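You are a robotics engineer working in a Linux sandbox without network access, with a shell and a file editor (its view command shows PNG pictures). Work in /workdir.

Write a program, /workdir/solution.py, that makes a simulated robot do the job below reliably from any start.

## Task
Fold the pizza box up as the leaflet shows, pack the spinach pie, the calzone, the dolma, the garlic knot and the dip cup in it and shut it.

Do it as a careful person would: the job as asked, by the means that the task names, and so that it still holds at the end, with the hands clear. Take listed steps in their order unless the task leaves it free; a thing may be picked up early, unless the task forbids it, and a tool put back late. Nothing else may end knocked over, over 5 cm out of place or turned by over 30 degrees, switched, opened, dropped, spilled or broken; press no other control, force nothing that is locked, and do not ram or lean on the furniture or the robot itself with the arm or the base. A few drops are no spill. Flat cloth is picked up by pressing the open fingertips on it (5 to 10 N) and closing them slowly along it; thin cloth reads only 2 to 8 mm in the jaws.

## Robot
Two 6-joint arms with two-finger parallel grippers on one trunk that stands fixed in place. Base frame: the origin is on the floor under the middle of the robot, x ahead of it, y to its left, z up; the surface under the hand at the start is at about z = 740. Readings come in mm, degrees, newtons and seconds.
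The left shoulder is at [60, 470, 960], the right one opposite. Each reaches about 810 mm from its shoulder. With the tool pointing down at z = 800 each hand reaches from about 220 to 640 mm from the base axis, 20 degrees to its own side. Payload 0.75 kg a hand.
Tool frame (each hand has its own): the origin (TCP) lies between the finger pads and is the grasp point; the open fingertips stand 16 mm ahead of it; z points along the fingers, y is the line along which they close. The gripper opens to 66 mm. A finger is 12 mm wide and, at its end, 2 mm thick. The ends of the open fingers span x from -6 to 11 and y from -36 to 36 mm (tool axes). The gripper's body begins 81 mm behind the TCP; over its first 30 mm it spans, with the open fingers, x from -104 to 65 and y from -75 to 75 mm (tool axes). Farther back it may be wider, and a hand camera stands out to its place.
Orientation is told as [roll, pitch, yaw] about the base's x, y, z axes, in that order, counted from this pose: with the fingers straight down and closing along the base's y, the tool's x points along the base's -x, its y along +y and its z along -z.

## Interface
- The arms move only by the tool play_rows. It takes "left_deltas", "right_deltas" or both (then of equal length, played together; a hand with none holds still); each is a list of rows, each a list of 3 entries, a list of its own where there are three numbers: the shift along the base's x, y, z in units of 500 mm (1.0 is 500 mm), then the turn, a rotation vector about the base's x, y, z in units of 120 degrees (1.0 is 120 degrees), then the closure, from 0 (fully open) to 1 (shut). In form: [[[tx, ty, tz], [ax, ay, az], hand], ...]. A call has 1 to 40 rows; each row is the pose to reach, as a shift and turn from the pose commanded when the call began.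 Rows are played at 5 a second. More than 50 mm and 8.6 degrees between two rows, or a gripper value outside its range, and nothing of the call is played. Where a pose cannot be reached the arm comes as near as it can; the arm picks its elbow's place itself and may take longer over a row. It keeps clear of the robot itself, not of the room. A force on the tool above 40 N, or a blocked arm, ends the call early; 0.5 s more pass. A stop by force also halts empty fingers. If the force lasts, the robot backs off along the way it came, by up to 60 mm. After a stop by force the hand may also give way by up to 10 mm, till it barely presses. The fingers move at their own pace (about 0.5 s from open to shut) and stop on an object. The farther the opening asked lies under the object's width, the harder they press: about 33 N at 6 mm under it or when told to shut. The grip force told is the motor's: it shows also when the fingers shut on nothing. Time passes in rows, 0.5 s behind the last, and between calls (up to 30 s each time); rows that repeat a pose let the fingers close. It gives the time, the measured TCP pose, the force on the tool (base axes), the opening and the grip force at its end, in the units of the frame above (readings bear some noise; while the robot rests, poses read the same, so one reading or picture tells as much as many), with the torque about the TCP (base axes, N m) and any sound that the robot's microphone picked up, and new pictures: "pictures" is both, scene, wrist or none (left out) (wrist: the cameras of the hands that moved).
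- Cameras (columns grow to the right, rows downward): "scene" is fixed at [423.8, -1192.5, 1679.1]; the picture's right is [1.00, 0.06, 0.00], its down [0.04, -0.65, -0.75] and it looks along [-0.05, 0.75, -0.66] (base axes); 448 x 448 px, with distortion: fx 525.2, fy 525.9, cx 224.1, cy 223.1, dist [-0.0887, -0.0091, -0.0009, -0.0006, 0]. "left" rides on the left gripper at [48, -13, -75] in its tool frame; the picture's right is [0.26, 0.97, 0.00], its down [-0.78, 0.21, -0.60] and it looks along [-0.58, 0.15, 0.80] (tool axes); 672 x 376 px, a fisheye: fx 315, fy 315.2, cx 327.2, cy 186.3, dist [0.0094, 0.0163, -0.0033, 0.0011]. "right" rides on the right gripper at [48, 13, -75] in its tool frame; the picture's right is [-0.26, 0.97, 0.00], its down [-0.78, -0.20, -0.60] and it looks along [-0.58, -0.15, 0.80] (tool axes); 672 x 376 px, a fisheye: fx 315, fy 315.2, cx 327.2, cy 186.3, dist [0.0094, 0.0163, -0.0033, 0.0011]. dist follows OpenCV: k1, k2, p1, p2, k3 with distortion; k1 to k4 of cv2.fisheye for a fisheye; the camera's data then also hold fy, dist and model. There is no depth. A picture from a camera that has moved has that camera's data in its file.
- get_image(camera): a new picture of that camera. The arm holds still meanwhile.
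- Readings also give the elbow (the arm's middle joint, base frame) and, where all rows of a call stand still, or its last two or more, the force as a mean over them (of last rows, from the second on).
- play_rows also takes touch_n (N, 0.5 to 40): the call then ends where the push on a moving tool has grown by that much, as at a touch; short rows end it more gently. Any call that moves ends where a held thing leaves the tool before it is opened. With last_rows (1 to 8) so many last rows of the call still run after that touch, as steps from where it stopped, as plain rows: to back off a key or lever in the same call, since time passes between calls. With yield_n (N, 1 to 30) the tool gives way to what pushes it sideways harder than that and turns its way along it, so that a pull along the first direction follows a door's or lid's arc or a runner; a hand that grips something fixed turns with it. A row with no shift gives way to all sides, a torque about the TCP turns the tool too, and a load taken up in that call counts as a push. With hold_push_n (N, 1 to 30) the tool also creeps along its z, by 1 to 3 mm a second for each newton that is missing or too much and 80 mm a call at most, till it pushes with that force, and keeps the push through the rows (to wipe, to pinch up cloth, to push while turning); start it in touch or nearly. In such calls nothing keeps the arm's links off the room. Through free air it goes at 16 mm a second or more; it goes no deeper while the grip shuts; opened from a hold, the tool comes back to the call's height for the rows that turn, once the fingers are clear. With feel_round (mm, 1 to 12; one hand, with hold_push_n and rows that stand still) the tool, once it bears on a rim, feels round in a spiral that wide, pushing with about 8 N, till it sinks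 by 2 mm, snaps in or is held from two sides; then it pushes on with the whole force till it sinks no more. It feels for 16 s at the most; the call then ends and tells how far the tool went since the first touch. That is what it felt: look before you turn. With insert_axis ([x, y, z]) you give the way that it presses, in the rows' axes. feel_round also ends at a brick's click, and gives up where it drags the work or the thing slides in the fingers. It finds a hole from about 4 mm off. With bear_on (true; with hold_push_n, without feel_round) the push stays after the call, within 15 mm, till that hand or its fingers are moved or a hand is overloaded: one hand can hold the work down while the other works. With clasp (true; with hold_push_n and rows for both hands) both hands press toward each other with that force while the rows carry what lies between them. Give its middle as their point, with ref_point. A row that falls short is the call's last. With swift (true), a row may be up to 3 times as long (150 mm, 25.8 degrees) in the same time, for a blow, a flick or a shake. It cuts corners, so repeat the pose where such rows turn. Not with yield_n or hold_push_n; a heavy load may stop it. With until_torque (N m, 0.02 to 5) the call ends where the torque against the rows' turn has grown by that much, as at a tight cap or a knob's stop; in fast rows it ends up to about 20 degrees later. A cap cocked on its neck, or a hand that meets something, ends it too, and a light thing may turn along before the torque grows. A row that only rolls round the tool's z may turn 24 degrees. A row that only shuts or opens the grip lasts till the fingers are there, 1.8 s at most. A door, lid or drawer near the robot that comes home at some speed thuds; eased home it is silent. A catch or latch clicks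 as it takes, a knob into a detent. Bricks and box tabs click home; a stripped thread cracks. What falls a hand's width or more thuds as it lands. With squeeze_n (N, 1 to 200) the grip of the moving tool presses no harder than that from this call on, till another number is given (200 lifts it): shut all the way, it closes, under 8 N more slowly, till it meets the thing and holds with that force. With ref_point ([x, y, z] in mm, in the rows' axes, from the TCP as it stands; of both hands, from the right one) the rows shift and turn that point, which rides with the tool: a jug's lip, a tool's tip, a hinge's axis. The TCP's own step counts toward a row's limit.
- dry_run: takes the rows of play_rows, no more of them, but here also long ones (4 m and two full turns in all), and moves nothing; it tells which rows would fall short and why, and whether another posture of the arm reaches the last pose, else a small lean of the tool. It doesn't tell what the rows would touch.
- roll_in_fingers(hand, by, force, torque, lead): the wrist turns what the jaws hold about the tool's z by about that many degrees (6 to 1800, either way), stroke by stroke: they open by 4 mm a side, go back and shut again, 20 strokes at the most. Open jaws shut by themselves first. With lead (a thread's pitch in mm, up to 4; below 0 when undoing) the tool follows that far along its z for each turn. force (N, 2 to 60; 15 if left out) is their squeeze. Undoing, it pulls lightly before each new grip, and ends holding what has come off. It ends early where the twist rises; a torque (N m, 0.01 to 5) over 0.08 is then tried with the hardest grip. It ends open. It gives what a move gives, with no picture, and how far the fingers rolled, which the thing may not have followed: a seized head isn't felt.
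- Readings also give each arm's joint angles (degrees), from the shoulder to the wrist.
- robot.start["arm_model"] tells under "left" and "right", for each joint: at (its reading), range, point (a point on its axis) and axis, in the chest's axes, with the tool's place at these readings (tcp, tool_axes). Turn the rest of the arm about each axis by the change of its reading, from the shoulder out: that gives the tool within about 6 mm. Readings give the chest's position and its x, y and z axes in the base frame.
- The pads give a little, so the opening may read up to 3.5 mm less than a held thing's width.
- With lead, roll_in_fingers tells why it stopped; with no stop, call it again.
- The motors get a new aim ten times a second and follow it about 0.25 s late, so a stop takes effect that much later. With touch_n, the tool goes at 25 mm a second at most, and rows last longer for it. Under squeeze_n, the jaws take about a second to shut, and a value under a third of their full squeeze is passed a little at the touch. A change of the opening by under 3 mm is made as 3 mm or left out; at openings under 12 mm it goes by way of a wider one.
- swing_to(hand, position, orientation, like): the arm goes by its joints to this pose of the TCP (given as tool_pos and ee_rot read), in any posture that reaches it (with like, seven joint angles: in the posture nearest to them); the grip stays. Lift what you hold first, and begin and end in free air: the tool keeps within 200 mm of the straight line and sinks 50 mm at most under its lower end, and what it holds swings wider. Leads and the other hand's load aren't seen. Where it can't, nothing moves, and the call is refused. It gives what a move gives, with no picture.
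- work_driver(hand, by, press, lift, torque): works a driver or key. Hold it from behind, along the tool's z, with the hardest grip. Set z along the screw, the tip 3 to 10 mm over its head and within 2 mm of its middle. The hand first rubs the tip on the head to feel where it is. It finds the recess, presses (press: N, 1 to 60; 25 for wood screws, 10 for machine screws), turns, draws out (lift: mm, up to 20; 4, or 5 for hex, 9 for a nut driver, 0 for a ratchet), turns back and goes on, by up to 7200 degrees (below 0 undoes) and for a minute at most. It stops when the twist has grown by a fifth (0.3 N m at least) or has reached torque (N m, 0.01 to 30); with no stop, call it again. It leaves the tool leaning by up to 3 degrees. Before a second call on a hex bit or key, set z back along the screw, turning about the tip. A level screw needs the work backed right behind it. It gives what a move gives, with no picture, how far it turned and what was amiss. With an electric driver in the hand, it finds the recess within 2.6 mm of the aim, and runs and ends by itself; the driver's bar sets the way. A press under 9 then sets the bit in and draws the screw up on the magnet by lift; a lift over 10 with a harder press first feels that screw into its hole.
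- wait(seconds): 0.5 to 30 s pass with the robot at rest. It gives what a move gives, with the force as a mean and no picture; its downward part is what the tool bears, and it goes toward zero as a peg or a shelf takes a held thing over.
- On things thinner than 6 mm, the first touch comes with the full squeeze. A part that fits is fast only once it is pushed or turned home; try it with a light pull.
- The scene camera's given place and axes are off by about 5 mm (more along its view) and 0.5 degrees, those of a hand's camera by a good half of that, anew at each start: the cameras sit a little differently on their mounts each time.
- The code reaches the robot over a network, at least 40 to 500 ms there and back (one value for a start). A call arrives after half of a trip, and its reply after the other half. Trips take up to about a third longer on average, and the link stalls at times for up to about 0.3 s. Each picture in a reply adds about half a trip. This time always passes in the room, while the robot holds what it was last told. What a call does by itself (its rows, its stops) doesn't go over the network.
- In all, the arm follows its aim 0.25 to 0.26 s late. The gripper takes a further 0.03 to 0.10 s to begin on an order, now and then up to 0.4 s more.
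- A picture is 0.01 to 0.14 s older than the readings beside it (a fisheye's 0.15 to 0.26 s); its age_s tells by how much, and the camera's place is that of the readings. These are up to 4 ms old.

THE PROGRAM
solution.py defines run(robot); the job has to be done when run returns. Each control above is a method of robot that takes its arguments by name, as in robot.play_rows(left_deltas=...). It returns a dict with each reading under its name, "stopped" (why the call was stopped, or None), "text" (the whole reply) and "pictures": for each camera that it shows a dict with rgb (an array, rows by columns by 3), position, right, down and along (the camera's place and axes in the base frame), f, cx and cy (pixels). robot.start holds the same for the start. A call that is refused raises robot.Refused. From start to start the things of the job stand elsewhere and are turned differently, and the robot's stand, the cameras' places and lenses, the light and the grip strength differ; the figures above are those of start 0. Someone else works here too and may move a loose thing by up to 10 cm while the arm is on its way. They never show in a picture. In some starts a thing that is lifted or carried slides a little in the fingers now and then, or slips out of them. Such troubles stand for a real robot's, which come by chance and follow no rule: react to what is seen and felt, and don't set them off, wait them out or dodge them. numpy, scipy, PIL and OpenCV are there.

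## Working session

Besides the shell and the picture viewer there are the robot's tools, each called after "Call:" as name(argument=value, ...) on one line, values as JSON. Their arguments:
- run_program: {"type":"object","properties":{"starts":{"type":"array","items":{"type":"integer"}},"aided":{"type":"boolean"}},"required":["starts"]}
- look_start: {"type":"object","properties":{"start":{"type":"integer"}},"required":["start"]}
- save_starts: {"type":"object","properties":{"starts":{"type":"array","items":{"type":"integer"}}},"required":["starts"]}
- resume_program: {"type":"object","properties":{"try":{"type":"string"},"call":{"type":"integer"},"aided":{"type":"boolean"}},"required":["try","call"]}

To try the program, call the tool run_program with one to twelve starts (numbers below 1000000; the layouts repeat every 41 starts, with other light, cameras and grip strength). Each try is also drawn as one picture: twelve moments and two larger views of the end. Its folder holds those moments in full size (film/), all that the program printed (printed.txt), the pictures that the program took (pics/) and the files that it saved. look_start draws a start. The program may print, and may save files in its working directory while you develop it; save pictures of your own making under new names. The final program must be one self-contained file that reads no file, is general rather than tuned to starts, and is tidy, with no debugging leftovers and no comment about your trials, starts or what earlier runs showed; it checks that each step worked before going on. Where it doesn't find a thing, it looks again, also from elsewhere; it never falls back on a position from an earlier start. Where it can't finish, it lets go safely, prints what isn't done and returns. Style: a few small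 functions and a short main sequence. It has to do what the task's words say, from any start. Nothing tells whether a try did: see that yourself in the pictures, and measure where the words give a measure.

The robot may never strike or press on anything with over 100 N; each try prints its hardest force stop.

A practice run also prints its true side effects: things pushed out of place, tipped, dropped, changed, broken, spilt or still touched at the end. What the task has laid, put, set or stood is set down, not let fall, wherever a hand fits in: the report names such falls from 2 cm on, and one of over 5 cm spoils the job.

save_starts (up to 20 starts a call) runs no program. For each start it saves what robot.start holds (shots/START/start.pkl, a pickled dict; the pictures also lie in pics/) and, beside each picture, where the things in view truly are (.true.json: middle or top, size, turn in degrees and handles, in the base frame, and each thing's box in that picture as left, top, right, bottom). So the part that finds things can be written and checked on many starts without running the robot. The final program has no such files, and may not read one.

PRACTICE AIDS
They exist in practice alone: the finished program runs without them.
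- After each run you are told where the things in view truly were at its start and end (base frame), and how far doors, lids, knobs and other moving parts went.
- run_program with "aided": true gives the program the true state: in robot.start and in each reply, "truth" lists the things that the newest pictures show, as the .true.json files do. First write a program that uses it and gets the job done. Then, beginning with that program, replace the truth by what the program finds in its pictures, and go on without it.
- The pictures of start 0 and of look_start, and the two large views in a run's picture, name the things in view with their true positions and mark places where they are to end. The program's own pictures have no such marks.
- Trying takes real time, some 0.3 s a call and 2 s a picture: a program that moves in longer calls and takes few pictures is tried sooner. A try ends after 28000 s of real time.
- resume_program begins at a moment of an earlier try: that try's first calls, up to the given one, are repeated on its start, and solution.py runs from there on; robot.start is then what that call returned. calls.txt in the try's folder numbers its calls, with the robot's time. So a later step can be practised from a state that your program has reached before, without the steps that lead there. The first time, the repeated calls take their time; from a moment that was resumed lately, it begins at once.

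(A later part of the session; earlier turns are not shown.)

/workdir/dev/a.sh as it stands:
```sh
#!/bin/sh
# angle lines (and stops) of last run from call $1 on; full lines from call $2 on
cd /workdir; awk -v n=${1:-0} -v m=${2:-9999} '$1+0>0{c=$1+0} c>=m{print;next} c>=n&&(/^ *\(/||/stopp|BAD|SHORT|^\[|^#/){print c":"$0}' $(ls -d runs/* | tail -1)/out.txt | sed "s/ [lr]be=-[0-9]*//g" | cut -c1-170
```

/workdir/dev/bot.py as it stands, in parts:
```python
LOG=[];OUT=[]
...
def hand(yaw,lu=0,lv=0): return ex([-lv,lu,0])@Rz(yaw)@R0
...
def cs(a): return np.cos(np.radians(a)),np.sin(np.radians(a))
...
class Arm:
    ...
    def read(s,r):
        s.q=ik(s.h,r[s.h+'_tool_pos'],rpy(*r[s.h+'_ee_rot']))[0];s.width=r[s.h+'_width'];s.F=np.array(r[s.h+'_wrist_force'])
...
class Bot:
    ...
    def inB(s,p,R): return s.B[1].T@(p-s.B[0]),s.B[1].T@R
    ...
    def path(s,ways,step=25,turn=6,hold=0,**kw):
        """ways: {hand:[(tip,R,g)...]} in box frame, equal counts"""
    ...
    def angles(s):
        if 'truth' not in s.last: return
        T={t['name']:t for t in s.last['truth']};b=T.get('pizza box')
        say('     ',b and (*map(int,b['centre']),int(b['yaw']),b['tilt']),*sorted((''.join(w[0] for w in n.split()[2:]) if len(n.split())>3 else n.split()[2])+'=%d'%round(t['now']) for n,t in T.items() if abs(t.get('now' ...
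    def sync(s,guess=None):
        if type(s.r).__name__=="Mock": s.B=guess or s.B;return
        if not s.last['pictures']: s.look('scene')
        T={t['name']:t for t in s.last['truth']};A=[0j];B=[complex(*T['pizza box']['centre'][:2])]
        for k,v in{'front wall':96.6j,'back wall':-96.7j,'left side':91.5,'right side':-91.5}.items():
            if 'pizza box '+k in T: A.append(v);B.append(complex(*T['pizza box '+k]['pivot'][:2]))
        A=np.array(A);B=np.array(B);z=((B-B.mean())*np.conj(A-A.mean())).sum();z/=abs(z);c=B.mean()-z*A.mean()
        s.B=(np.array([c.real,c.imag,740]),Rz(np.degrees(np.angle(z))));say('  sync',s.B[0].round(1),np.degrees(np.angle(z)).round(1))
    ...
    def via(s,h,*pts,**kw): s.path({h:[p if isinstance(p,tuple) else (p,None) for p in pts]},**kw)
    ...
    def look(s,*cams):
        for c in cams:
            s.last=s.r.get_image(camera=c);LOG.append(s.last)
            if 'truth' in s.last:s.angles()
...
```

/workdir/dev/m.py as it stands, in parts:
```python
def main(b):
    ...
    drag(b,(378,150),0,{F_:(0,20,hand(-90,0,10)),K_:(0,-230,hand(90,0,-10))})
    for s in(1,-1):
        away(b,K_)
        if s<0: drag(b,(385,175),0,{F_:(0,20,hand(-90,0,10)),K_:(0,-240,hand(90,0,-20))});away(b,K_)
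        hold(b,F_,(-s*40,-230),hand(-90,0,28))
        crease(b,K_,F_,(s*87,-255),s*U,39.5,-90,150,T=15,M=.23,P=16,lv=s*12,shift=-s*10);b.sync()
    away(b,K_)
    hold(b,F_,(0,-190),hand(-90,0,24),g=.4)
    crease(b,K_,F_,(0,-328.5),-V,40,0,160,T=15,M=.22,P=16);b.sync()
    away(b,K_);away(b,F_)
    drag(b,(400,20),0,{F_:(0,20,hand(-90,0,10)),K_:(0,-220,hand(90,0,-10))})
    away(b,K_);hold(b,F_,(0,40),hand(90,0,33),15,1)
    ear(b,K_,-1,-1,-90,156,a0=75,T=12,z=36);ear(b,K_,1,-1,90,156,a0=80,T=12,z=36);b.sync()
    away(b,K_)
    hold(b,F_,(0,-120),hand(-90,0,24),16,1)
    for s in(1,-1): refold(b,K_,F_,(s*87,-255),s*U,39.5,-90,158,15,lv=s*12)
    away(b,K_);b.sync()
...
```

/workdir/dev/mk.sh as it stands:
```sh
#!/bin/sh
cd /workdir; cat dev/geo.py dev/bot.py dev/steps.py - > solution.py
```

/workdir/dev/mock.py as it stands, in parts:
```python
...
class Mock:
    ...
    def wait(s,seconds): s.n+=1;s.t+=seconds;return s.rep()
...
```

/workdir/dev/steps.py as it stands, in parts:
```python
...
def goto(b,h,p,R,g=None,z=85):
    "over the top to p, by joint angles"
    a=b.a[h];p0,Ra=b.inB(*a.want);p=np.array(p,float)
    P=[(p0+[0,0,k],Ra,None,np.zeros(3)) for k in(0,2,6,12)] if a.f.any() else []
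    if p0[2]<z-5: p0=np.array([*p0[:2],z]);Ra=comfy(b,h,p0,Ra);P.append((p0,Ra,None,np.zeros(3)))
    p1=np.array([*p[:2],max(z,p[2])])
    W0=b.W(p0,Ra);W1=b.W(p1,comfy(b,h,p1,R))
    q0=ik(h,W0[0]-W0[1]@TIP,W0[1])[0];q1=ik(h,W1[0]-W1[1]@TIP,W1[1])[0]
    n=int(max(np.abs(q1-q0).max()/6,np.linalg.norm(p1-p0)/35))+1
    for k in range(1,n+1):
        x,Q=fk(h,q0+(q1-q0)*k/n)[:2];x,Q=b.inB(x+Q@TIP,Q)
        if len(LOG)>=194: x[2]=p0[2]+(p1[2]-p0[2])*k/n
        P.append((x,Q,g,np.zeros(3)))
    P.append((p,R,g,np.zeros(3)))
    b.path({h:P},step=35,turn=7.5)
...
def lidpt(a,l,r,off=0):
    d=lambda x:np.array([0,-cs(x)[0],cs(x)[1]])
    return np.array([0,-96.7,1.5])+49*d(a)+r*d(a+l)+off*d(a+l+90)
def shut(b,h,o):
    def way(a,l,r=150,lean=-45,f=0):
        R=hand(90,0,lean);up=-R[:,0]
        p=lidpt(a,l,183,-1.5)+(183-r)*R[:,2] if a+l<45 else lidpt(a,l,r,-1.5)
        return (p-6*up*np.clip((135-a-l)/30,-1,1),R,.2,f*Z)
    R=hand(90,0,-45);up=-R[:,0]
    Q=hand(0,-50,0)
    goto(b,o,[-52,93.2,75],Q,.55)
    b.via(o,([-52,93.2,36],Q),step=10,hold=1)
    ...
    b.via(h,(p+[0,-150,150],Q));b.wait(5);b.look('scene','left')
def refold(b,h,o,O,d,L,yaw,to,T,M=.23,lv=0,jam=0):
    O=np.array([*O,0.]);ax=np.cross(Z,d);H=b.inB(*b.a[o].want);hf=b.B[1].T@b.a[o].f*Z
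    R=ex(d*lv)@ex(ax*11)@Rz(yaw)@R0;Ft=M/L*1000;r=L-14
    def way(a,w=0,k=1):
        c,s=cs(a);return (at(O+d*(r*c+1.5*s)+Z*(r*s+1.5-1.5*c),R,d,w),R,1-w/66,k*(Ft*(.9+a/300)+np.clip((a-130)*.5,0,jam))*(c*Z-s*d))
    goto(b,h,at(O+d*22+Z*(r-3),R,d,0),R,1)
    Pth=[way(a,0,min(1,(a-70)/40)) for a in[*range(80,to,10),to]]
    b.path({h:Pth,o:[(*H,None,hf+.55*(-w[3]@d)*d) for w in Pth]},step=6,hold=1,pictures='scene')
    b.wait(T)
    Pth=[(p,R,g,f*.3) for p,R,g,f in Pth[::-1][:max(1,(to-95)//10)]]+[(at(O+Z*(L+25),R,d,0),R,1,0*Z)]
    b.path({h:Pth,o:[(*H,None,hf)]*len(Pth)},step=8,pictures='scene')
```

Call:
resume_program(try="053_start0", call=232, aided=true)

```text
start 0: the program ran to its end; ended at 886 s after 8 calls; force stops 0; side effects: none; picture: runs/054_start0/film.png
truly, at the start (base frame, mm): pizza box middle [398.0, -18.0, 741.0], turned 173.0 degrees; spinach pie middle [447.0, 289.0, 751.0], turned -113.0 degrees; pizza box inside top [398.0, -20.0, 743.0], turned 173.0 degrees; calzone middle [420.0, 380.0, 751.0], turned -29.0 degrees; dolma middle [316.0, -420.0, 750.0], turned 179.0 degrees; garlic knot middle [314.0, -585.0, 751.0], turned -111.0 degrees; dip cup middle [571.0, 173.0, 752.0], turned -172.0 degrees; pizza box right front ear middle [299.0, 118.0, 741.0], turned to -0.0 degrees (shut 90.0, open 0.0); pizza box front wall middle [414.0, 102.0, 741.0], turned to -0.0 degrees (shut 90.0, open 0.0); pizza box wall top middle [417.0, 130.0, 741.0], turned to -0.0 degrees (shut 90.0, open 0.0); pizza box inner wall middle [421.0, 157.0, 741.0], turned to 0.0 degrees (shut 90.0, open 0.0); pizza box right side middle [283.0, -3.0, 741.0], turned to 0.0 degrees (shut 90.0, open 0.0); pizza box left front ear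 middle [529.0, 88.0, 741.0], turned to -0.0 degrees (shut 90.0, open 0.0); pizza box left side middle [513.0, -33.0, 741.0], turned to 0.0 degrees (shut 90.0, open 0.0); pizza box right back ear middle [267.0, -123.0, 741.0], turned to 0.0 degrees (shut 90.0, open 0.0); pizza box back wall middle [382.0, -138.0, 741.0], turned to -0.0 degrees (shut 90.0, open 0.0)
truly, at the end (base frame, mm): pizza box middle [405.0, 75.0, 741.0], turned 178.0 degrees; spinach pie middle [447.0, 289.0, 751.0], turned -113.0 degrees; calzone middle [420.0, 380.0, 751.0], turned -29.0 degrees; dolma middle [316.0, -420.0, 750.0], turned 179.0 degrees; garlic knot middle [314.0, -585.0, 751.0], turned -111.0 degrees; dip cup middle [571.0, 173.0, 752.0], turned -172.0 degrees; pizza box lid middle [402.0, -17.0, 866.0], turned to 57.7 degrees (shut 90.0, open 0.0); pizza box lid flap middle [404.0, 33.0, 941.0], turned to 101.1 degrees (shut 90.0, open 0.0); pizza box right front ear middle [347.0, 171.0, 766.0], turned to 89.6 degrees (shut 90.0, open 0.0); pizza box left lid wing middle [487.0, -1.0, 862.0], turned to 97.4 degrees (shut 90.0, open 0.0); pizza box wall top middle [409.0, 169.0, 790.0], turned to 93.4 degrees (shut 90.0, open 0.0); pizza box right lid wing middle [318.0, 5.0, 862.0], turned to 98.2 degrees (shut 90.0, open 0.0); pizza box front wall middle [409.0, 172.0, 766.0], turned to 89.4 degrees (shut 90.0, open 0.0); pizza box right side middle [314.0, 79.0, 766.0], turned to 90.2 degrees (shut 90.0, open 0.0); pizza box back wall middle [401.0, -36.0, 761.0], turned to 53.6 degrees (shut 90.0, open 0.0); pizza box left back ear middle [465.0, -20.0, 765.0], turned to 89.8 degrees (shut 90.0, open 0.0)
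truly, parts that move: pizza box right front ear turns from 90 (shut) to 0 (open) degrees: -0 at the start, -0 to 89.6 on the way, 89.6 at the end; pizza box front wall turns from 90 (shut) to 0 (open) degrees: -0 at the start, -0 to 89.6 on the way, 89.4 at the end; pizza box wall top turns from 90 (shut) to 0 (open) degrees: -0 at the start, -0 to 95.1 on the way, 93.4 at the end; pizza box inner wall turns from 90 (shut) to 0 (open) degrees: 0 at the start, 0 to 85.9 on the way, 85.8 at the end; pizza box right side turns from 90 (shut) to 0 (open) degrees: 0 at the start, 0 to 90.7 on the way, 90.2 at the end; pizza box left front ear turns from 90 (shut) to 0 (open) degrees: -0 at the start, -0 to -0 on the way, -0 at the end; pizza box left side turns from 90 (shut) to 0 (open) degrees: 0 at the start, 0 to 91.5 on the way, 91.3 at the end; pizza box right back ear turns from 90 (shut) to 0 (open) degrees: 0 at the start, 0 to 93.4 on the way, 93 at the end
```

```bash
cd /workdir; sh dev/a.sh 232 232
```

```text
232 r [ 0 21 50.] e [ 1.2 -2.8 -3.7] F [ -7 -10 6.] w 52.9 
232 l [-103 188 81.] e [0.4 0 0.6] F [ 0 -2 -3.] w 66.0 
  (404, 72, 741, 177, 0) bw=91 fw=89 iw=86 lid=92 llw=97 ls=91 rlw=98 rs=90 wt=93
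  (405, 73, 741, 178, 0) bw=91 fw=89 iw=86 lid=92 llw=97 ls=91 rlw=98 rs=90 wt=93
235 r [ 0 21 60.] e [ 2.5 -0 5.2] F [ 3 4 -2.] w 52.9 
  (405, 74, 741, 177, 0) bw=88 fw=89 iw=86 lid=84 llw=97 ls=91 rlw=98 rs=90 wt=93
236 r [ 0 21 90.] e [ 0.3 -1.3 -1 ] F [ 4 5 -3.] w 52.9 
  (405, 75, 741, 178, 0) bw=85 iw=86 lid=73 llw=97 ls=91 rfe=90 rlw=98 rs=90 wt=93
237 r [ 0 -129 200.] e [-0.1 0.4 -0.7] F [ 5 6 -1.] w 52.9 
  (405, 75, 741, 178, 0) bw=54 fw=89 iw=86 lid=58 llw=97 rfe=90 rlw=98 rs=90 wt=93
  (405, 75, 741, 178, 0) fw=89 iw=86 lf=101 lid=58 llw=97 rfe=90 rlw=98 rs=90 wt=93
```

```bash
cd /workdir; awk '$1+0>=150{p=1} p' runs/054_start0/out.txt | head -60 | cut -c1-110 | sed 's/e \[.*F/F/'
```

```text
150 r [ -93 -260 7.] F [-20 -4 3.] w 63.2 
150 l [ 40 -230 4.] F [ 9 1 28.] w 66.0 
151 r [ -53 -260 18.] F [-3 1 7.] w 20.0 
151 l [ 40 -230 4.] F [-0 4 27.] w 66.0 
  (391, 165, 742, -179, 0) lbe=77 llw=79 ls=90 rbe=70 rlw=147 rs=90
  (391, 165, 742, -179, 0) lbe=77 llw=79 ls=90 rbe=70 rlw=150 rs=90
154 r [ -73 -260 68.] F [ 0 2 -3.] w 20.0 
154 l [ 40 -230 4.] F [ 0 2 28.] w 66.0 
  (391, 165, 742, -179, 0) lbe=77 llw=79 ls=90 rbe=70 rlw=90 rs=90
 sync [390.5 164.9 740 ] 1.1
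155 r [ -30 -494 160.] F [ 5 3 -1.] w 20.0 
156 l [ -0 -190 20.] F [-2 2 3.] w 40.0 
157 l [ -0 -190 4.] F [-3 4 29.] w 40.0 
158 r [ -0 -346 24.] F [1 0 3.] w 58.2 
159 r [ -0 -346 12.] F [ 0 -0 2.] w 58.2 
160 r [ -0 -346 4.] F [-4 -2 11.] w 58.0 
161 r [ -0 -340 4.] F [ -8 -20 5.] w 60.5 
161 l [ -0 -190 4.] F [-3 11 29.] w 64.6 
162 r [ -0 -331 28.] F [ -4 -19 0.] w 60.5 
  (394, 164, 742, -179, 0) lbe=77 lf=31 llw=79 ls=90 rbe=70 rlw=90 rs=90
163 r [ 0 -347 23.] F [ 5 4 -3.] w 58.2 
163 l [ -0 -190 4.] F [-3 6 32.] w 64.9 
  (394, 164, 742, -179, 0) lbe=77 lf=12 llw=79 ls=90 rbe=70 rlw=90 rs=90
164 r [ -0 -347 25.] F [ 5 4 -4.] w 61.2 
165 r [ 0 -345 13.] F [-3 -2 1.] w 61.2 
166 r [ 0 -345 5.] F [-1 -2 8.] w 61.2 
167 r [ 0 -338 5.] F [ -6 -20 6.] w 61.4 
167 l [ -0 -190 4.] F [-2 13 30.] w 64.9 
168 r [ 0 -296 12.] F [-3 -3 5.] w 19.3 
168 l [ -0 -190 4.] F [-3 6 33.] w 64.9 
  (394, 164, 742, -179, 0) lbe=77 lf=168 llw=79 ls=90 rbe=70 rlw=90 rs=90
  (394, 164, 742, -179, 0) lbe=77 lf=170 llw=79 ls=90 rbe=70 rlw=90 rs=90
171 r [ -0 -318 66.] F [ 3 2 -3.] w 19.6 
171 l [ -0 -190 4.] F [-4 4 29.] w 65.1 
  (394, 163, 742, -179, 0) lbe=77 lf=102 llw=79 ls=90 rbe=70 rlw=90 rs=90
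 sync [394.3 163.4 740 ] 1.0
172 r [ -33 -493 160.] F [ 5 3 -2.] w 19.6 
173 l [-22 167 160.] F [ 5 -2 -1.] w 66.0 
174 l [ 0 20 20.] F [ 1 -1 2.] w 66.0 
175 l [ 0 20 4.] F [-4 4 19.] w 65.5 
176 r [ -0 -220 20.] F [1 0 2.] w 66.0 
177 r [ -0 -220 4.] F [ 1 1 16.] w 65.5 
178 l [ 4 -123 4.] F [-3 9 12.] w 66.0 
178 r [ -0 -363 4.] F [5 5 3.] w 66.0 
179 l [ 4 -123 29.] F [ 1 -1 -2.] w 66.0 
179 r [ -0 -363 29.] F [ 0 1 -4.] w 66.0 
  (412, 40, 742, 179, 0) fw=89 iw=88 lf=102 llw=79 ls=90 rlw=90 rs=90 wt=91
 sync [412.3 39.6 740 ] -1.0
180 r [ -36 -370 160.] F [ 5 3 -1.] w 66.0 
181 l [-0 40 20.] F [-3 1 8.] w 0.0 
182 l [-0 40 4.] F [ 2 -3 28.] w 0.0 
183 r [ -60 -115 71.] F [0 0 2.] w 52.9 
184 r [ -58 -110 36.] F [-4 -6 1.] w 16.6 
185 r [ -56 -107 36.] F [-0 -2 -0.] w 2.3 
186 r [-77 -58 36.] F [ 2 5 -1.] w 2.3 
  (412, 40, 742, 179, 1) bw=-1 iw=84 lbe=77 ls=90 rbe=156 rlw=90 rs=90 wt=95
188 r [-54 -91 81.] F [ 1 1 -3.] w 16.8 
  (411, 40, 743, 179, 1) bw=-1 iw=84 lbe=77 llw=79 ls=90 rbe=93 rlw=90 rs=91 wt=95
189 r [ 59 -112 71.] F [0 0 2.] w 52.9 
190 r [ 56 -107 36.] F [-7 -6 1.] w 17.0 
```

```bash
cd /workdir; python - <<'E'
s=open('dev/steps.py').read()
s=s.replace('len(LOG)>=194','len(LOG)>=167')
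i=s.index('def shut(');j=s.index('def refold(')
s=s[:i]+'''def shut(b,h,o,th=63):
    def way(a,l,r=150,lean=-45,f=0):
        R=hand(90,0,lean);up=-R[:,0]
        p=lidpt(a,l,183,-1.5)+(183-r)*R[:,2] if a+l<45 else lidpt(a,l,r,-1.5)
        return (p-6*up*np.clip((135-a-l)/30,-1,1),R,.2,f*(lidpt(a,l,0,1)-lidpt(a,l,0)))
    def flap(a,l,t,s,off=0): return lidpt(a,l,183)+lidpt(a,l+t,s,off)-lidpt(a,0,0)
    R=hand(90,0,-45);up=-R[:,0]
    Q=hand(0,-50,0)
    goto(b,o,[-45,93.2,75],Q,.55)
    b.via(o,([-45,93.2,36],Q),step=10,hold=1)
    b.via(o,([-45,93.2,36],Q,1),hold=4)
    b.via(o,([-45,93.2,36],Q,1,-8*Z),hold=1)
    H=b.inB(*b.a[o].want);hf=-8*Z
    def lift(t,g):
        c,s=cs(t);return (flap(t*.4,t*.6,th,10),hand(0,0,th-90+t),g,min(t/14,1)*(3*np.array([0,c,-s])+1.6*np.array([0,s,c])))
    p,Q=lift(0,0)[:2]
    goto(b,h,p-45*Q[:,2],Q,.45)
    b.path({h:[lift(0,.45)]},step=10);b.path({h:[lift(0,1)]},hold=4,squeeze_n=15);b.angles()
    b.path({h:[lift(t,1) for t in(10,20,30,40,52)]},hold=1,pictures='scene');b.wait(4)
    p,Q=lift(15,1)[:2]
    b.path({h:[lift(40,1),lift(28,1),(p,Q,1,0*Z)]+[(p,Q,.5)]*3+[(p-50*Q[:,2],Q,.5)]},squeeze_n=200,pictures='scene')
    goto(b,h,[0,-375,60],R,.2,z=150)
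    b.via(h,([0,-365,12],R),([0,-305,10],R),way(3,20),step=12);b.angles()
    for A in([(a,20,145) for a in(10,20,30)],[(45,20,130,-55),(60,20,100,-68),(75,25,85,-70),(90,30,80,-70)],[(90,45,75,-55,4),(90,55,65,-42,5),(90,64,60,-35,6)]):
        b.path({h:[way(*x) for x in A],o:[(*H,None,hf-2*V)]*len(A)},step=12,pictures='both');b.sync()
    p,Q=b.inB(*b.a[o].want)
    b.via(o,(p,Q,None,0*Z),*[(p,Q,.7)]*3,(p-40*Q[:,2],Q),(p-40*Q[:,2]+70*V,Q),([0,150,110],hand(0,0,45),1),pictures='both');b.sync()
    def tuck(l,t,s,f): return (flap(90,l,t,s,-3),hand(0,0,45),1,f*(lidpt(90,l+t,0,1)-lidpt(90,0,0)))
    for A in([(64,55,30,0),(64,70,30,1),(64,85,30,4)],[(64,108,30,7)],[(70,108,28,7),(76,108,25,7)],[(82,104,21,7)]):
        b.path({o:[tuck(*x) for x in A],h:[way(90,x[0],60,-35,6+x[3]*.3) for x in A]},step=5,hold=1,pictures='both')
    R=hand(0,0,25)
    b.via(o,([0,110,62],None,1,0*Z),([0,110,110],R),([0,70,100],R),pictures='both');b.sync()
    b.path({o:[([0,72,80],R,1,-3*Z),([0,74,52],R,1,-12*Z)],h:[way(90,x,60,-35,4) for x in(82,90)]},step=5,hold=2,pictures='both')
    p,Q=b.inB(*b.a[h].want)
    b.via(h,(p,Q,None,0*Z),(p+40*Z,Q),(p+[0,-150,100],Q));b.angles()
    b.wait(15)
    b.via(o,([0,74,54],R,1,0*Z),([0,74,70],R));b.angles()
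    b.via(o,([0,200,200],R,0))
    for _ in range(3): b.wait(20);b.look('scene')
'''+s[j:]
open('dev/steps.py','w').write(s)
m=open('dev/m.py').read()
m=m.replace("-V,40,0,160,T=15","-V,40,0,106,T=12")
m=m[:m.index('RESUME')]+"RESUME=('054_start0',167)\n"
open('dev/m.py','w').write(m)
E
sh dev/mk.sh < dev/m.py; python dev/mock.py | awk '$2>205||/calls/'| grep -v "platform left': 1"
```

```text
call 207 {'low body left': 29}
call 209 {'low body left': 34}
call 210 {'low body left': 39}
call 211 {'low body left': 39}
call 212 {'low body left': 31}
call 220 {'low body right': 26}
call 221 {'low body left': 32}
call 222 {'low body left': 33}
call 223 {'low body left': 33}
['BAD POSE left [355.88 177.7 821.83] [ 50.37 12.02 132.11 -86.4 9.49 129.24] 310.1615709723739'] 223 calls 630 s
```

```bash
cd /workdir; sed -i 's/(p-40\*Q\[:,2\]+70\*V,Q),(\[0,150,110\]/(p-40*Q[:,2]+60*V,Q),([-40,220,110],hand(0,-10,0)),([0,190,110],hand(0,10,25)),([0,150,110]/' dev/steps.py; sh dev/mk.sh < dev/m.py; python dev/mock.py | awk '$2>222||/calls/'| grep -v "platform left': 1"
```

```text
call 223 {'low body left': 33}
call 224 {'low body left': 35, 'platform left': 7}
[] 240 calls 727 s
```

Call:
resume_program(try="054_start0", call=167, aided=true)

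```text
start 0: the program crashed; ended at 854 s after 63 calls; force stops 0; side effects: side box lid is still touched; picture: runs/055_start0/film.png
truly, at the start (base frame, mm): pizza box middle [398.0, -18.0, 741.0], turned 173.0 degrees; spinach pie middle [447.0, 289.0, 751.0], turned -113.0 degrees; pizza box inside top [398.0, -20.0, 743.0], turned 173.0 degrees; calzone middle [420.0, 380.0, 751.0], turned -29.0 degrees; dolma middle [316.0, -420.0, 750.0], turned 179.0 degrees; garlic knot middle [314.0, -585.0, 751.0], turned -111.0 degrees; dip cup middle [571.0, 173.0, 752.0], turned -172.0 degrees; pizza box right front ear middle [299.0, 118.0, 741.0], turned to -0.0 degrees (shut 90.0, open 0.0); pizza box front wall middle [414.0, 102.0, 741.0], turned to -0.0 degrees (shut 90.0, open 0.0); pizza box wall top middle [417.0, 130.0, 741.0], turned to -0.0 degrees (shut 90.0, open 0.0); pizza box inner wall middle [421.0, 157.0, 741.0], turned to 0.0 degrees (shut 90.0, open 0.0); pizza box right side middle [283.0, -3.0, 741.0], turned to 0.0 degrees (shut 90.0, open 0.0); pizza box left front ear middle [529.0, 88.0, 741.0], turned to -0.0 degrees (shut 90.0, open 0.0); pizza box left side middle [513.0, -33.0, 741.0], turned to 0.0 degrees (shut 90.0, open 0.0); pizza box right back ear middle [267.0, -123.0, 741.0], turned to 0.0 degrees (shut 90.0, open 0.0); pizza box back wall middle [382.0, -138.0, 741.0], turned to -0.0 degrees (shut 90.0, open 0.0)
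truly, at the end (base frame, mm): spinach pie middle [447.0, 289.0, 751.0], turned -113.0 degrees; calzone middle [420.0, 380.0, 751.0], turned -29.0 degrees; dolma middle [316.0, -420.0, 750.0], turned 179.0 degrees; garlic knot middle [314.0, -585.0, 751.0], turned -111.0 degrees; dip cup middle [571.0, 173.0, 752.0], turned -172.0 degrees; pizza box lid middle [403.0, 42.0, 795.0], turned to 86.7 degrees (shut 90.0, open 0.0); pizza box wall top middle [401.0, 140.0, 790.0], turned to 92.9 degrees (shut 90.0, open 0.0); pizza box lid flap middle [401.0, 151.0, 789.0], turned to 33.5 degrees (shut 90.0, open 0.0); pizza box back wall middle [404.0, -50.0, 766.0], turned to 90.6 degrees (shut 90.0, open 0.0); pizza box front wall middle [401.0, 143.0, 766.0], turned to 89.7 degrees (shut 90.0, open 0.0); pizza box right lid wing middle [318.0, 45.0, 776.0], turned to 98.0 degrees (shut 90.0, open 0.0); pizza box left lid wing middle [488.0, 48.0, 776.0], turned to 95.9 degrees (shut 90.0, open 0.0); pizza box right side middle [311.0, 45.0, 766.0], turned to 90.4 degrees (shut 90.0, open 0.0); pizza box left side middle [494.0, 48.0, 766.0], turned to 91.3 degrees (shut 90.0, open 0.0); leaflet middle [739.0, -232.0, 873.0], turned -70.0 degrees
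truly, parts that move: pizza box right front ear turns from 90 (shut) to 0 (open) degrees: -0 at the start, -0 to 89.6 on the way, 89.6 at the end; pizza box front wall turns from 90 (shut) to 0 (open) degrees: -0 at the start, -0 to 89.9 on the way, 89.7 at the end; pizza box wall top turns from 90 (shut) to 0 (open) degrees: -0 at the start, -0 to 95.1 on the way, 92.9 at the end; pizza box inner wall turns from 90 (shut) to 0 (open) degrees: 0 at the start, 0 to 87.7 on the way, 86.2 at the end; pizza box right side turns from 90 (shut) to 0 (open) degrees: 0 at the start, 0 to 90.5 on the way, 90.4 at the end; pizza box left front ear turns from 90 (shut) to 0 (open) degrees: -0 at the start, -0 to -0 on the way, -0 at the end; pizza box left side turns from 90 (shut) to 0 (open) degrees: 0 at the start, 0 to 91.5 on the way, 91.3 at the end; pizza box right back ear turns from 90 (shut) to 0 (open) degrees: 0 at the start, 0 to 155.8 on the way, 93.1 at the end
Traceback (most recent call last):
  File "solution.py", line 225, in run
    try: main(b)
         ~~~~^^^
  File "solution.py", line 440, in main
    shut(b,K_,F_)
    ~~~~^^^^^^^^^
  File "solution.py", line 384, in shut
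    b.via(o,([0,110,62],None,1,0*Z),([0,110,110],R),([0,70,100],R),pictures='both');b.sync()
                                                                                    ~~~~~~^^
  File "solution.py", line 184, in sync
    T={t['name']:t for t in s.last['truth']};A=[0j];B=[complex(*T['pizza box']['centre'][:2])]
                                                                ~^^^^^^^^^^^^^
KeyError: 'pizza box'
```

```bash
cd /workdir; sh dev/a.sh 205 220
```

```text
206:  (410, 42, 741, 178, 0) lbe=92 lf=73 llw=96 ls=91 rbe=93 rlw=99 rs=90
207:  (410, 42, 741, 178, 0) lbe=92 lf=73 llw=96 ls=91 rbe=93 rlw=98 rs=90
216:  (410, 45, 741, 177, 0) iw=86 lf=62 llw=96 ls=91 rbe=93 rlw=98 rs=90 wt=95
217:  (409, 45, 742, 177, 0) bw=22 iw=86 lf=64 lid=29 llw=96 ls=91 rbe=93 rlw=98 rs=90 wt=95
219:  (410, 45, 741, 177, 0) iw=86 lf=63 lid=10 llw=96 ls=91 rbe=93 rlw=98 rs=90 wt=95
220 r [ 0 -375 60.] e [-0.9 -0.9 1.8] F [ 1 -0 2.] w 52.9 
221 r [ 0 -296 47.] e [-0.5 -0.8 -0.5] F [ 4 2 -4.] w 52.9 
  (410, 45, 741, 177, 0) iw=86 lf=63 lid=14 llw=96 ls=91 rbe=93 rlw=98 rs=90 wt=95
222 r [ 0 -238 132.] e [ 0.2 -2.2 -0.7] F [ 1 -1 -4.] w 52.9 
222 l [-45 93 36.] e [-0.1 -2 0.4] F [-1 3 11.] w 8.5 
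  (410, 45, 742, 177, 0) fw=90 iw=86 lf=63 lid=30 llw=96 ls=91 rfe=90 rlw=98 rs=90 wt=95
 sync [409.7 44.9 740 ] -2.5
223 r [ 0 -59 118.] e [ 1.5 -2.1 1.8] F [-3 -4 3.] w 52.9 
223 l [-45 93 36.] e [-2.3 -0.8 0.5] F [ 2 -3 0.] w 8.5 
  (408, 48, 742, 177, 1) bw=87 fw=90 iw=86 lbe=92 lid=29 llw=96 rfe=90 rlw=98 rs=90 wt=94
 sync [408.1 48.3 740 ] -2.4
224 r [ -0 -40 80.] e [-4 3.2 0.7] F [-6 -7 8.] w 52.4 
224 l [-45 93 36.] e [-1.8 -1.8 0.6] F [ 4 -4 0.] w 8.5 
  (406, 51, 741, 177, 0) bw=91 fw=90 iw=86 lf=63 lid=60 llw=96 rfe=90 rlw=98 rs=90 wt=94
 sync [405.9 51.4 740 ] -2.7
225 l [ -0 150 110.] e [-2.1 1.1 1.3] F [ 1 -0 2.] w 0.0 
  (405, 54, 741, 179, 0) bw=91 fw=89 iw=86 lf=63 lid=64 llw=96 rlw=98 rs=90 wt=93
 sync [405.1 53.8 740 ] -0.7
226 l [ 0 86 107.] e [-1.5 -0.8 -2.3] F [-3 4 3.] w 0.0 
226 r [ 0 -40 80.] e [-5.7 1 -6.2] F [-3 -5 2.] w 52.9 
  (403, 57, 741, 179, 0) bw=90 fw=89 iw=86 lf=86 lid=66 llw=96 ls=91 rlw=98 rs=90 wt=93
227 l [ 0 75 101.] e [-3.2 -4.3 1.9] F [-3 7 3.] w 0.0 
227 r [ 0 -40 80.] e [-4.9 -0.1 -8.8] F [-2 -5 3.] w 52.9 
  None bw=89 fw=89 iw=86 lf=77 lid=74 llw=96 ls=91 rlw=98 rs=90 wt=93
228 l [ 0 82 70.] e [ -9.3 -13.6 4.3] F [ 1 -0 2.] w 0.0 
228 r [ -0 -34 70.] e [-6.3 -0.6 -8.8] F [-3 -5 4.] w 52.9 
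  None bw=91 fw=89 lf=63 lid=82 llw=96 ls=91 rfe=90 rlw=98 rs=90 wt=93
229 l [ 0 85 55.] e [ -9.1 -15.9 6.2] F [ 1 -1 4.] w 0.0 
229 r [ 0 -33 64.] e [-5.4 -0.9 -7.6] F [-5 -6 7.] w 52.7 
  None bw=91 fw=90 lf=33 lid=87 llw=96 ls=91 rfe=90 rlw=98 rs=90 wt=93
230 l [ 0 70 100.] e [-0.4 -0.1 0.1] F [-3 3 0.] w 0.0 
  None bw=91 fw=90 lf=33 lid=87 llw=96 ls=91 rlw=98 rs=90 wt=93
```

```bash
cd /workdir; ls runs/055_start0/pics | tail -32 | grep png; cat dev/mont.py
```

```text
272_left.png
272_scene.png
273_left.png
273_right.png
273_scene.png
274_left.png
274_right.png
274_scene.png
275_left.png
275_right.png
275_scene.png
276_left.png
276_right.png
276_scene.png
277_left.png
277_scene.png
import sys,glob
from PIL import Image,ImageDraw
# usage: mont.py cols scale files...
cols=int(sys.argv[1]);sc=float(sys.argv[2]);fs=sys.argv[3:]
ims=[]
for f in fs:
    m=Image.open(f).convert('RGB')
    if m.size==(672,376): m=m.rotate(180)
    m=m.resize((int(m.width*sc),int(m.height*sc)),Image.BICUBIC)
    ImageDraw.Draw(m).text((3,3),f.split('/')[-1][:-4],fill=(255,255,0))
    ims.append(m)
w=max(m.width for m in ims);h=max(m.height for m in ims)
W=Image.new('RGB',(w*cols,h*((len(ims)+cols-1)//cols)))
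for i,m in enumerate(ims): W.paste(m,(w*(i%cols),h*(i//cols)))
W.save('/workdir/dev/v.png')
```

```bash
cd /workdir; P=runs/055_start0/pics; python dev/mont.py 2 0.9 $P/272_left.png $P/273_left.png $P/274_left.png $P/275_left.png
```

```text
(no output)
```

View /workdir/dev/v.png

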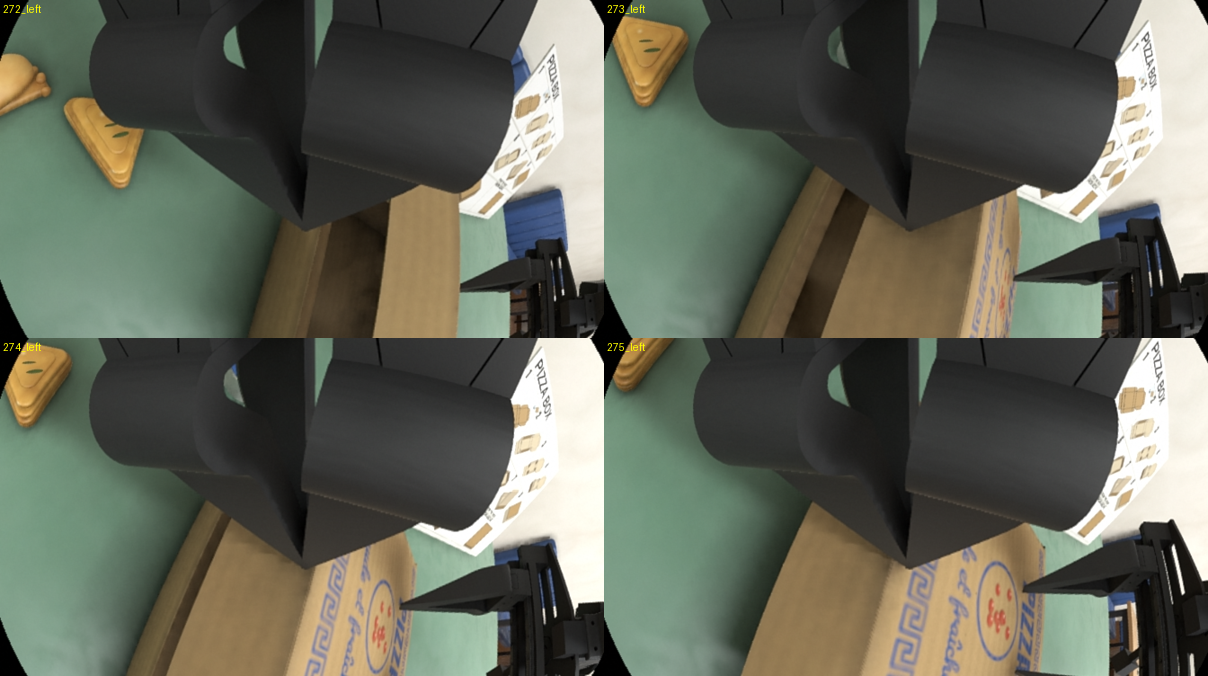

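```bash
cd /workdir; python - <<'E'
s=open('dev/steps.py').read()
i=s.index('    def tuck(');j=s.index('    p,Q=b.inB(*b.a[h].want)\n    b.via(h,(p,Q,None,0*Z),(p+40')
s=s[:i]+'''    R=hand(0,0,38)
    b.path({o:[([0,125,57],R,1)],h:[way(90,66,65,-35,4)]},step=8,pictures='both')
    for v,f in((95,1.5),(81,4)): b.path({o:[([0,v,56],R,1,-f*V)],h:[way(90,66,65,-35,4+f*.5)]},step=4,hold=1,pictures='both')
    for l,f in((74,6),(80,8),(84,10)): b.path({o:[([0,81,56],R,1,-4*V)],h:[way(90,l,65,-35,f)]},step=3,hold=1,pictures='both')
    b.path({o:[([0,92,58],R,1,0*Z),([0,110,62],R,1,0*Z)],h:[way(90,l,65,-35,12) for l in(86,88)]},step=4,hold=1,pictures='both')
    R=hand(0,0,25)
    b.via(o,([0,110,90],R),([0,70,90],R));b.angles()
    b.path({o:[([0,72,70],R,1),([0,74,52],R,1,-12*Z)],h:[way(90,90,65,-35,4)]*2},step=5,hold=2,pictures='both')
'''+s[j:]
open('dev/steps.py','w').write(s)
m=open('dev/m.py').read()
m=m[:m.index('RESUME')]+"RESUME=('055_start0',225)\n"
open('dev/m.py','w').write(m)
E
sh dev/mk.sh < dev/m.py; python dev/mock.py | awk '$2>222||/calls/'| grep -v "platform left': 1"
```

```text
call 223 {'low body left': 33}
call 224 {'low body left': 35, 'platform left': 7}
[] 243 calls 727 s
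```

Call:
resume_program(try="055_start0", call=225, aided=true)

```text
start 0: the program ran to its end; ended at 953 s after 19 calls; force stops 0; side effects: none; picture: runs/056_start0/film.png
truly, at the start (base frame, mm): pizza box middle [398.0, -18.0, 741.0], turned 173.0 degrees; spinach pie middle [447.0, 289.0, 751.0], turned -113.0 degrees; pizza box inside top [398.0, -20.0, 743.0], turned 173.0 degrees; calzone middle [420.0, 380.0, 751.0], turned -29.0 degrees; dolma middle [316.0, -420.0, 750.0], turned 179.0 degrees; garlic knot middle [314.0, -585.0, 751.0], turned -111.0 degrees; dip cup middle [571.0, 173.0, 752.0], turned -172.0 degrees; pizza box right front ear middle [299.0, 118.0, 741.0], turned to -0.0 degrees (shut 90.0, open 0.0); pizza box front wall middle [414.0, 102.0, 741.0], turned to -0.0 degrees (shut 90.0, open 0.0); pizza box wall top middle [417.0, 130.0, 741.0], turned to -0.0 degrees (shut 90.0, open 0.0); pizza box inner wall middle [421.0, 157.0, 741.0], turned to 0.0 degrees (shut 90.0, open 0.0); pizza box right side middle [283.0, -3.0, 741.0], turned to 0.0 degrees (shut 90.0, open 0.0); pizza box left front ear middle [529.0, 88.0, 741.0], turned to -0.0 degrees (shut 90.0, open 0.0); pizza box left side middle [513.0, -33.0, 741.0], turned to 0.0 degrees (shut 90.0, open 0.0); pizza box right back ear middle [267.0, -123.0, 741.0], turned to 0.0 degrees (shut 90.0, open 0.0); pizza box back wall middle [382.0, -138.0, 741.0], turned to -0.0 degrees (shut 90.0, open 0.0)
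truly, at the end (base frame, mm): pizza box middle [406.0, 66.0, 741.0], turned -180.0 degrees; spinach pie middle [447.0, 289.0, 751.0], turned -113.0 degrees; calzone middle [420.0, 380.0, 751.0], turned -29.0 degrees; dolma middle [316.0, -420.0, 750.0], turned 179.0 degrees; garlic knot middle [314.0, -585.0, 751.0], turned -111.0 degrees; dip cup middle [571.0, 173.0, 752.0], turned -172.0 degrees; pizza box back wall middle [407.0, -32.0, 766.0], turned to 87.6 degrees (shut 90.0, open 0.0); pizza box right back ear middle [343.0, -28.0, 766.0], turned to 89.5 degrees (shut 90.0, open 0.0); pizza box wall top middle [406.0, 159.0, 790.0], turned to 92.7 degrees (shut 90.0, open 0.0); pizza box front wall middle [406.0, 162.0, 766.0], turned to 89.4 degrees (shut 90.0, open 0.0); pizza box inner wall middle [406.0, 155.0, 766.0], turned to 86.5 degrees (shut 90.0, open 0.0); pizza box lid flap middle [406.0, 151.0, 764.0], turned to 85.3 degrees (shut 90.0, open 0.0); pizza box lid middle [406.0, 59.0, 787.0], turned to 94.5 degrees (shut 90.0, open 0.0); pizza box right front ear middle [344.0, 159.0, 766.0], turned to 89.6 degrees (shut 90.0, open 0.0); pizza box right lid wing middle [322.0, 61.0, 768.0], turned to 98.0 degrees (shut 90.0, open 0.0); pizza box right side middle [315.0, 65.0, 766.0], turned to 90.4 degrees (shut 90.0, open 0.0)
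truly, parts that move: pizza box right front ear turns from 90 (shut) to 0 (open) degrees: -0 at the start, -0 to 89.6 on the way, 89.6 at the end; pizza box front wall turns from 90 (shut) to 0 (open) degrees: -0 at the start, -0 to 89.4 on the way, 89.4 at the end; pizza box wall top turns from 90 (shut) to 0 (open) degrees: -0 at the start, -0 to 95.1 on the way, 92.7 at the end; pizza box inner wall turns from 90 (shut) to 0 (open) degrees: 0 at the start, 0 to 87.7 on the way, 86.5 at the end; pizza box right side turns from 90 (shut) to 0 (open) degrees: 0 at the start, 0 to 90.5 on the way, 90.4 at the end; pizza box left front ear turns from 90 (shut) to 0 (open) degrees: -0 at the start, -0 to -0 on the way, -0 at the end; pizza box left side turns from 90 (shut) to 0 (open) degrees: 0 at the start, 0 to 91.5 on the way, 91.3 at the end; pizza box right back ear turns from 90 (shut) to 0 (open) degrees: 0 at the start, 0 to 155.8 on the way, 89.5 at the end
```

```bash
cd /workdir; sh dev/a.sh 226 226 | sed -E 's/ (lbe|rbe|rfe|lfe|ls|rs|wt|iw)=[0-9]+//g'
```

```text
226 l [ 0 125 57.] e [ 0.9 2.3 -1.6] F [-3 2 2.] w 0.0 
226 r [ -0 -34 81.] e [-3.1 -0.5 -2.8] F [-4 -5 3.] w 52.9 
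  (404, 61, 741, 179, 0) bw=91 fw=89 lf=63 lid=62 llw=96 rlw=98
227 l [-0 95 56.] e [-1.9 -0.9 -0.2] F [-4 4 1.] w 0.0 
227 r [ -0 -34 81.] e [-2.9 0.6 -3.8] F [-4 -5 3.] w 52.9 
  (405, 62, 741, 180, 0) bw=91 fw=89 lf=65 lid=63 llw=96 rlw=98
228 l [ 0 81 56.] e [-0.2 1.7 -1.1] F [-3 6 0.] w 0.0 
228 r [ -0 -34 81.] e [-1.4 0.9 -1.8] F [-0 -3 10.] w 52.4 
  (406, 64, 741, 180, 0) bw=91 fw=89 lf=86 lid=60 llw=96 rlw=98
229 l [ 0 81 56.] e [-0.2 0.7 -1.3] F [-2 5 -1.] w 0.0 
229 r [ -0 -30 73.] e [1.2 1.3 5.7] F [ -6 -10 12.] w 53.1 
  (408, 69, 741, 180, 0) bw=91 fw=89 lf=97 lid=60 llw=96 rlw=98
230 l [ 0 81 56.] e [-2.7 -2.2 -1 ] F [-3 4 -1.] w 0.0 
230 r [ 0 -28 67.] e [1 2.7 3.7] F [-0 -2 11.] w 52.9 
  (408, 69, 741, 180, 0) bw=91 fw=89 lf=122 lid=70 llw=96 rlw=98
231 l [ 0 81 56.] e [-2.3 -1.8 -1.8] F [-4 4 -2.] w 0.0 
231 r [ 0 -27 62.] e [1.1 2.3 7.5] F [-4 -7 18.] w 52.9 
  (408, 69, 741, 180, 0) bw=91 fw=89 lf=122 lid=71 llw=96 rlw=98
232 l [ 0 110 62.] e [-0.3 -0.8 0.6] F [ 5 -3 -3.] w 0.0 
232 r [ 0 -27 58.] e [-0.7 -1.5 -6.6] F [ 1 -0 9.] w 52.9 
  None bw=88 fw=89 lf=85 lid=94 rlw=98
233 l [ 0 70 90.] e [ 0.9 -0.1 1 ] F [-5 3 1.] w 0.0 
  None bw=88 fw=89 lf=85 lid=94 rlw=98
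234 l [ 0 74 52.] e [-5.4 3.5 -6.3] F [-1 1 12.] w 0.0 
234 r [ 0 -27 55.] e [-0.6 -0.6 -4.3] F [-3 -5 3.] w 52.9 
  (406, 66, 741, -180, 0) bw=88 fw=89 lf=85 lid=94 rlw=98
235 r [ 0 -177 155.] e [ 2.6 -0.7 0.2] F [ 5 4 -2.] w 52.9 
  (406, 66, 741, -180, 0) bw=88 fw=89 lf=85 lid=94 rlw=98
237 l [ 0 74 70.] e [ 2 -1 -0.2] F [ 1 -1 -4.] w 0.0 
  (406, 66, 741, -180, 0) bw=88 fw=89 lf=85 lid=94 rlw=98
238 l [ 0 200 200.] e [ 0.8 0.3 -2.8] F [-0 0 -4.] w 66.0 
  (406, 66, 741, -180, 0) bw=88 fw=89 lf=85 lid=94 rlw=98
  (406, 66, 741, -180, 0) bw=88 fw=89 lf=85 lid=94 rlw=98
  (406, 66, 741, -180, 0) bw=88 fw=89 lf=85 lid=94 rlw=98
```

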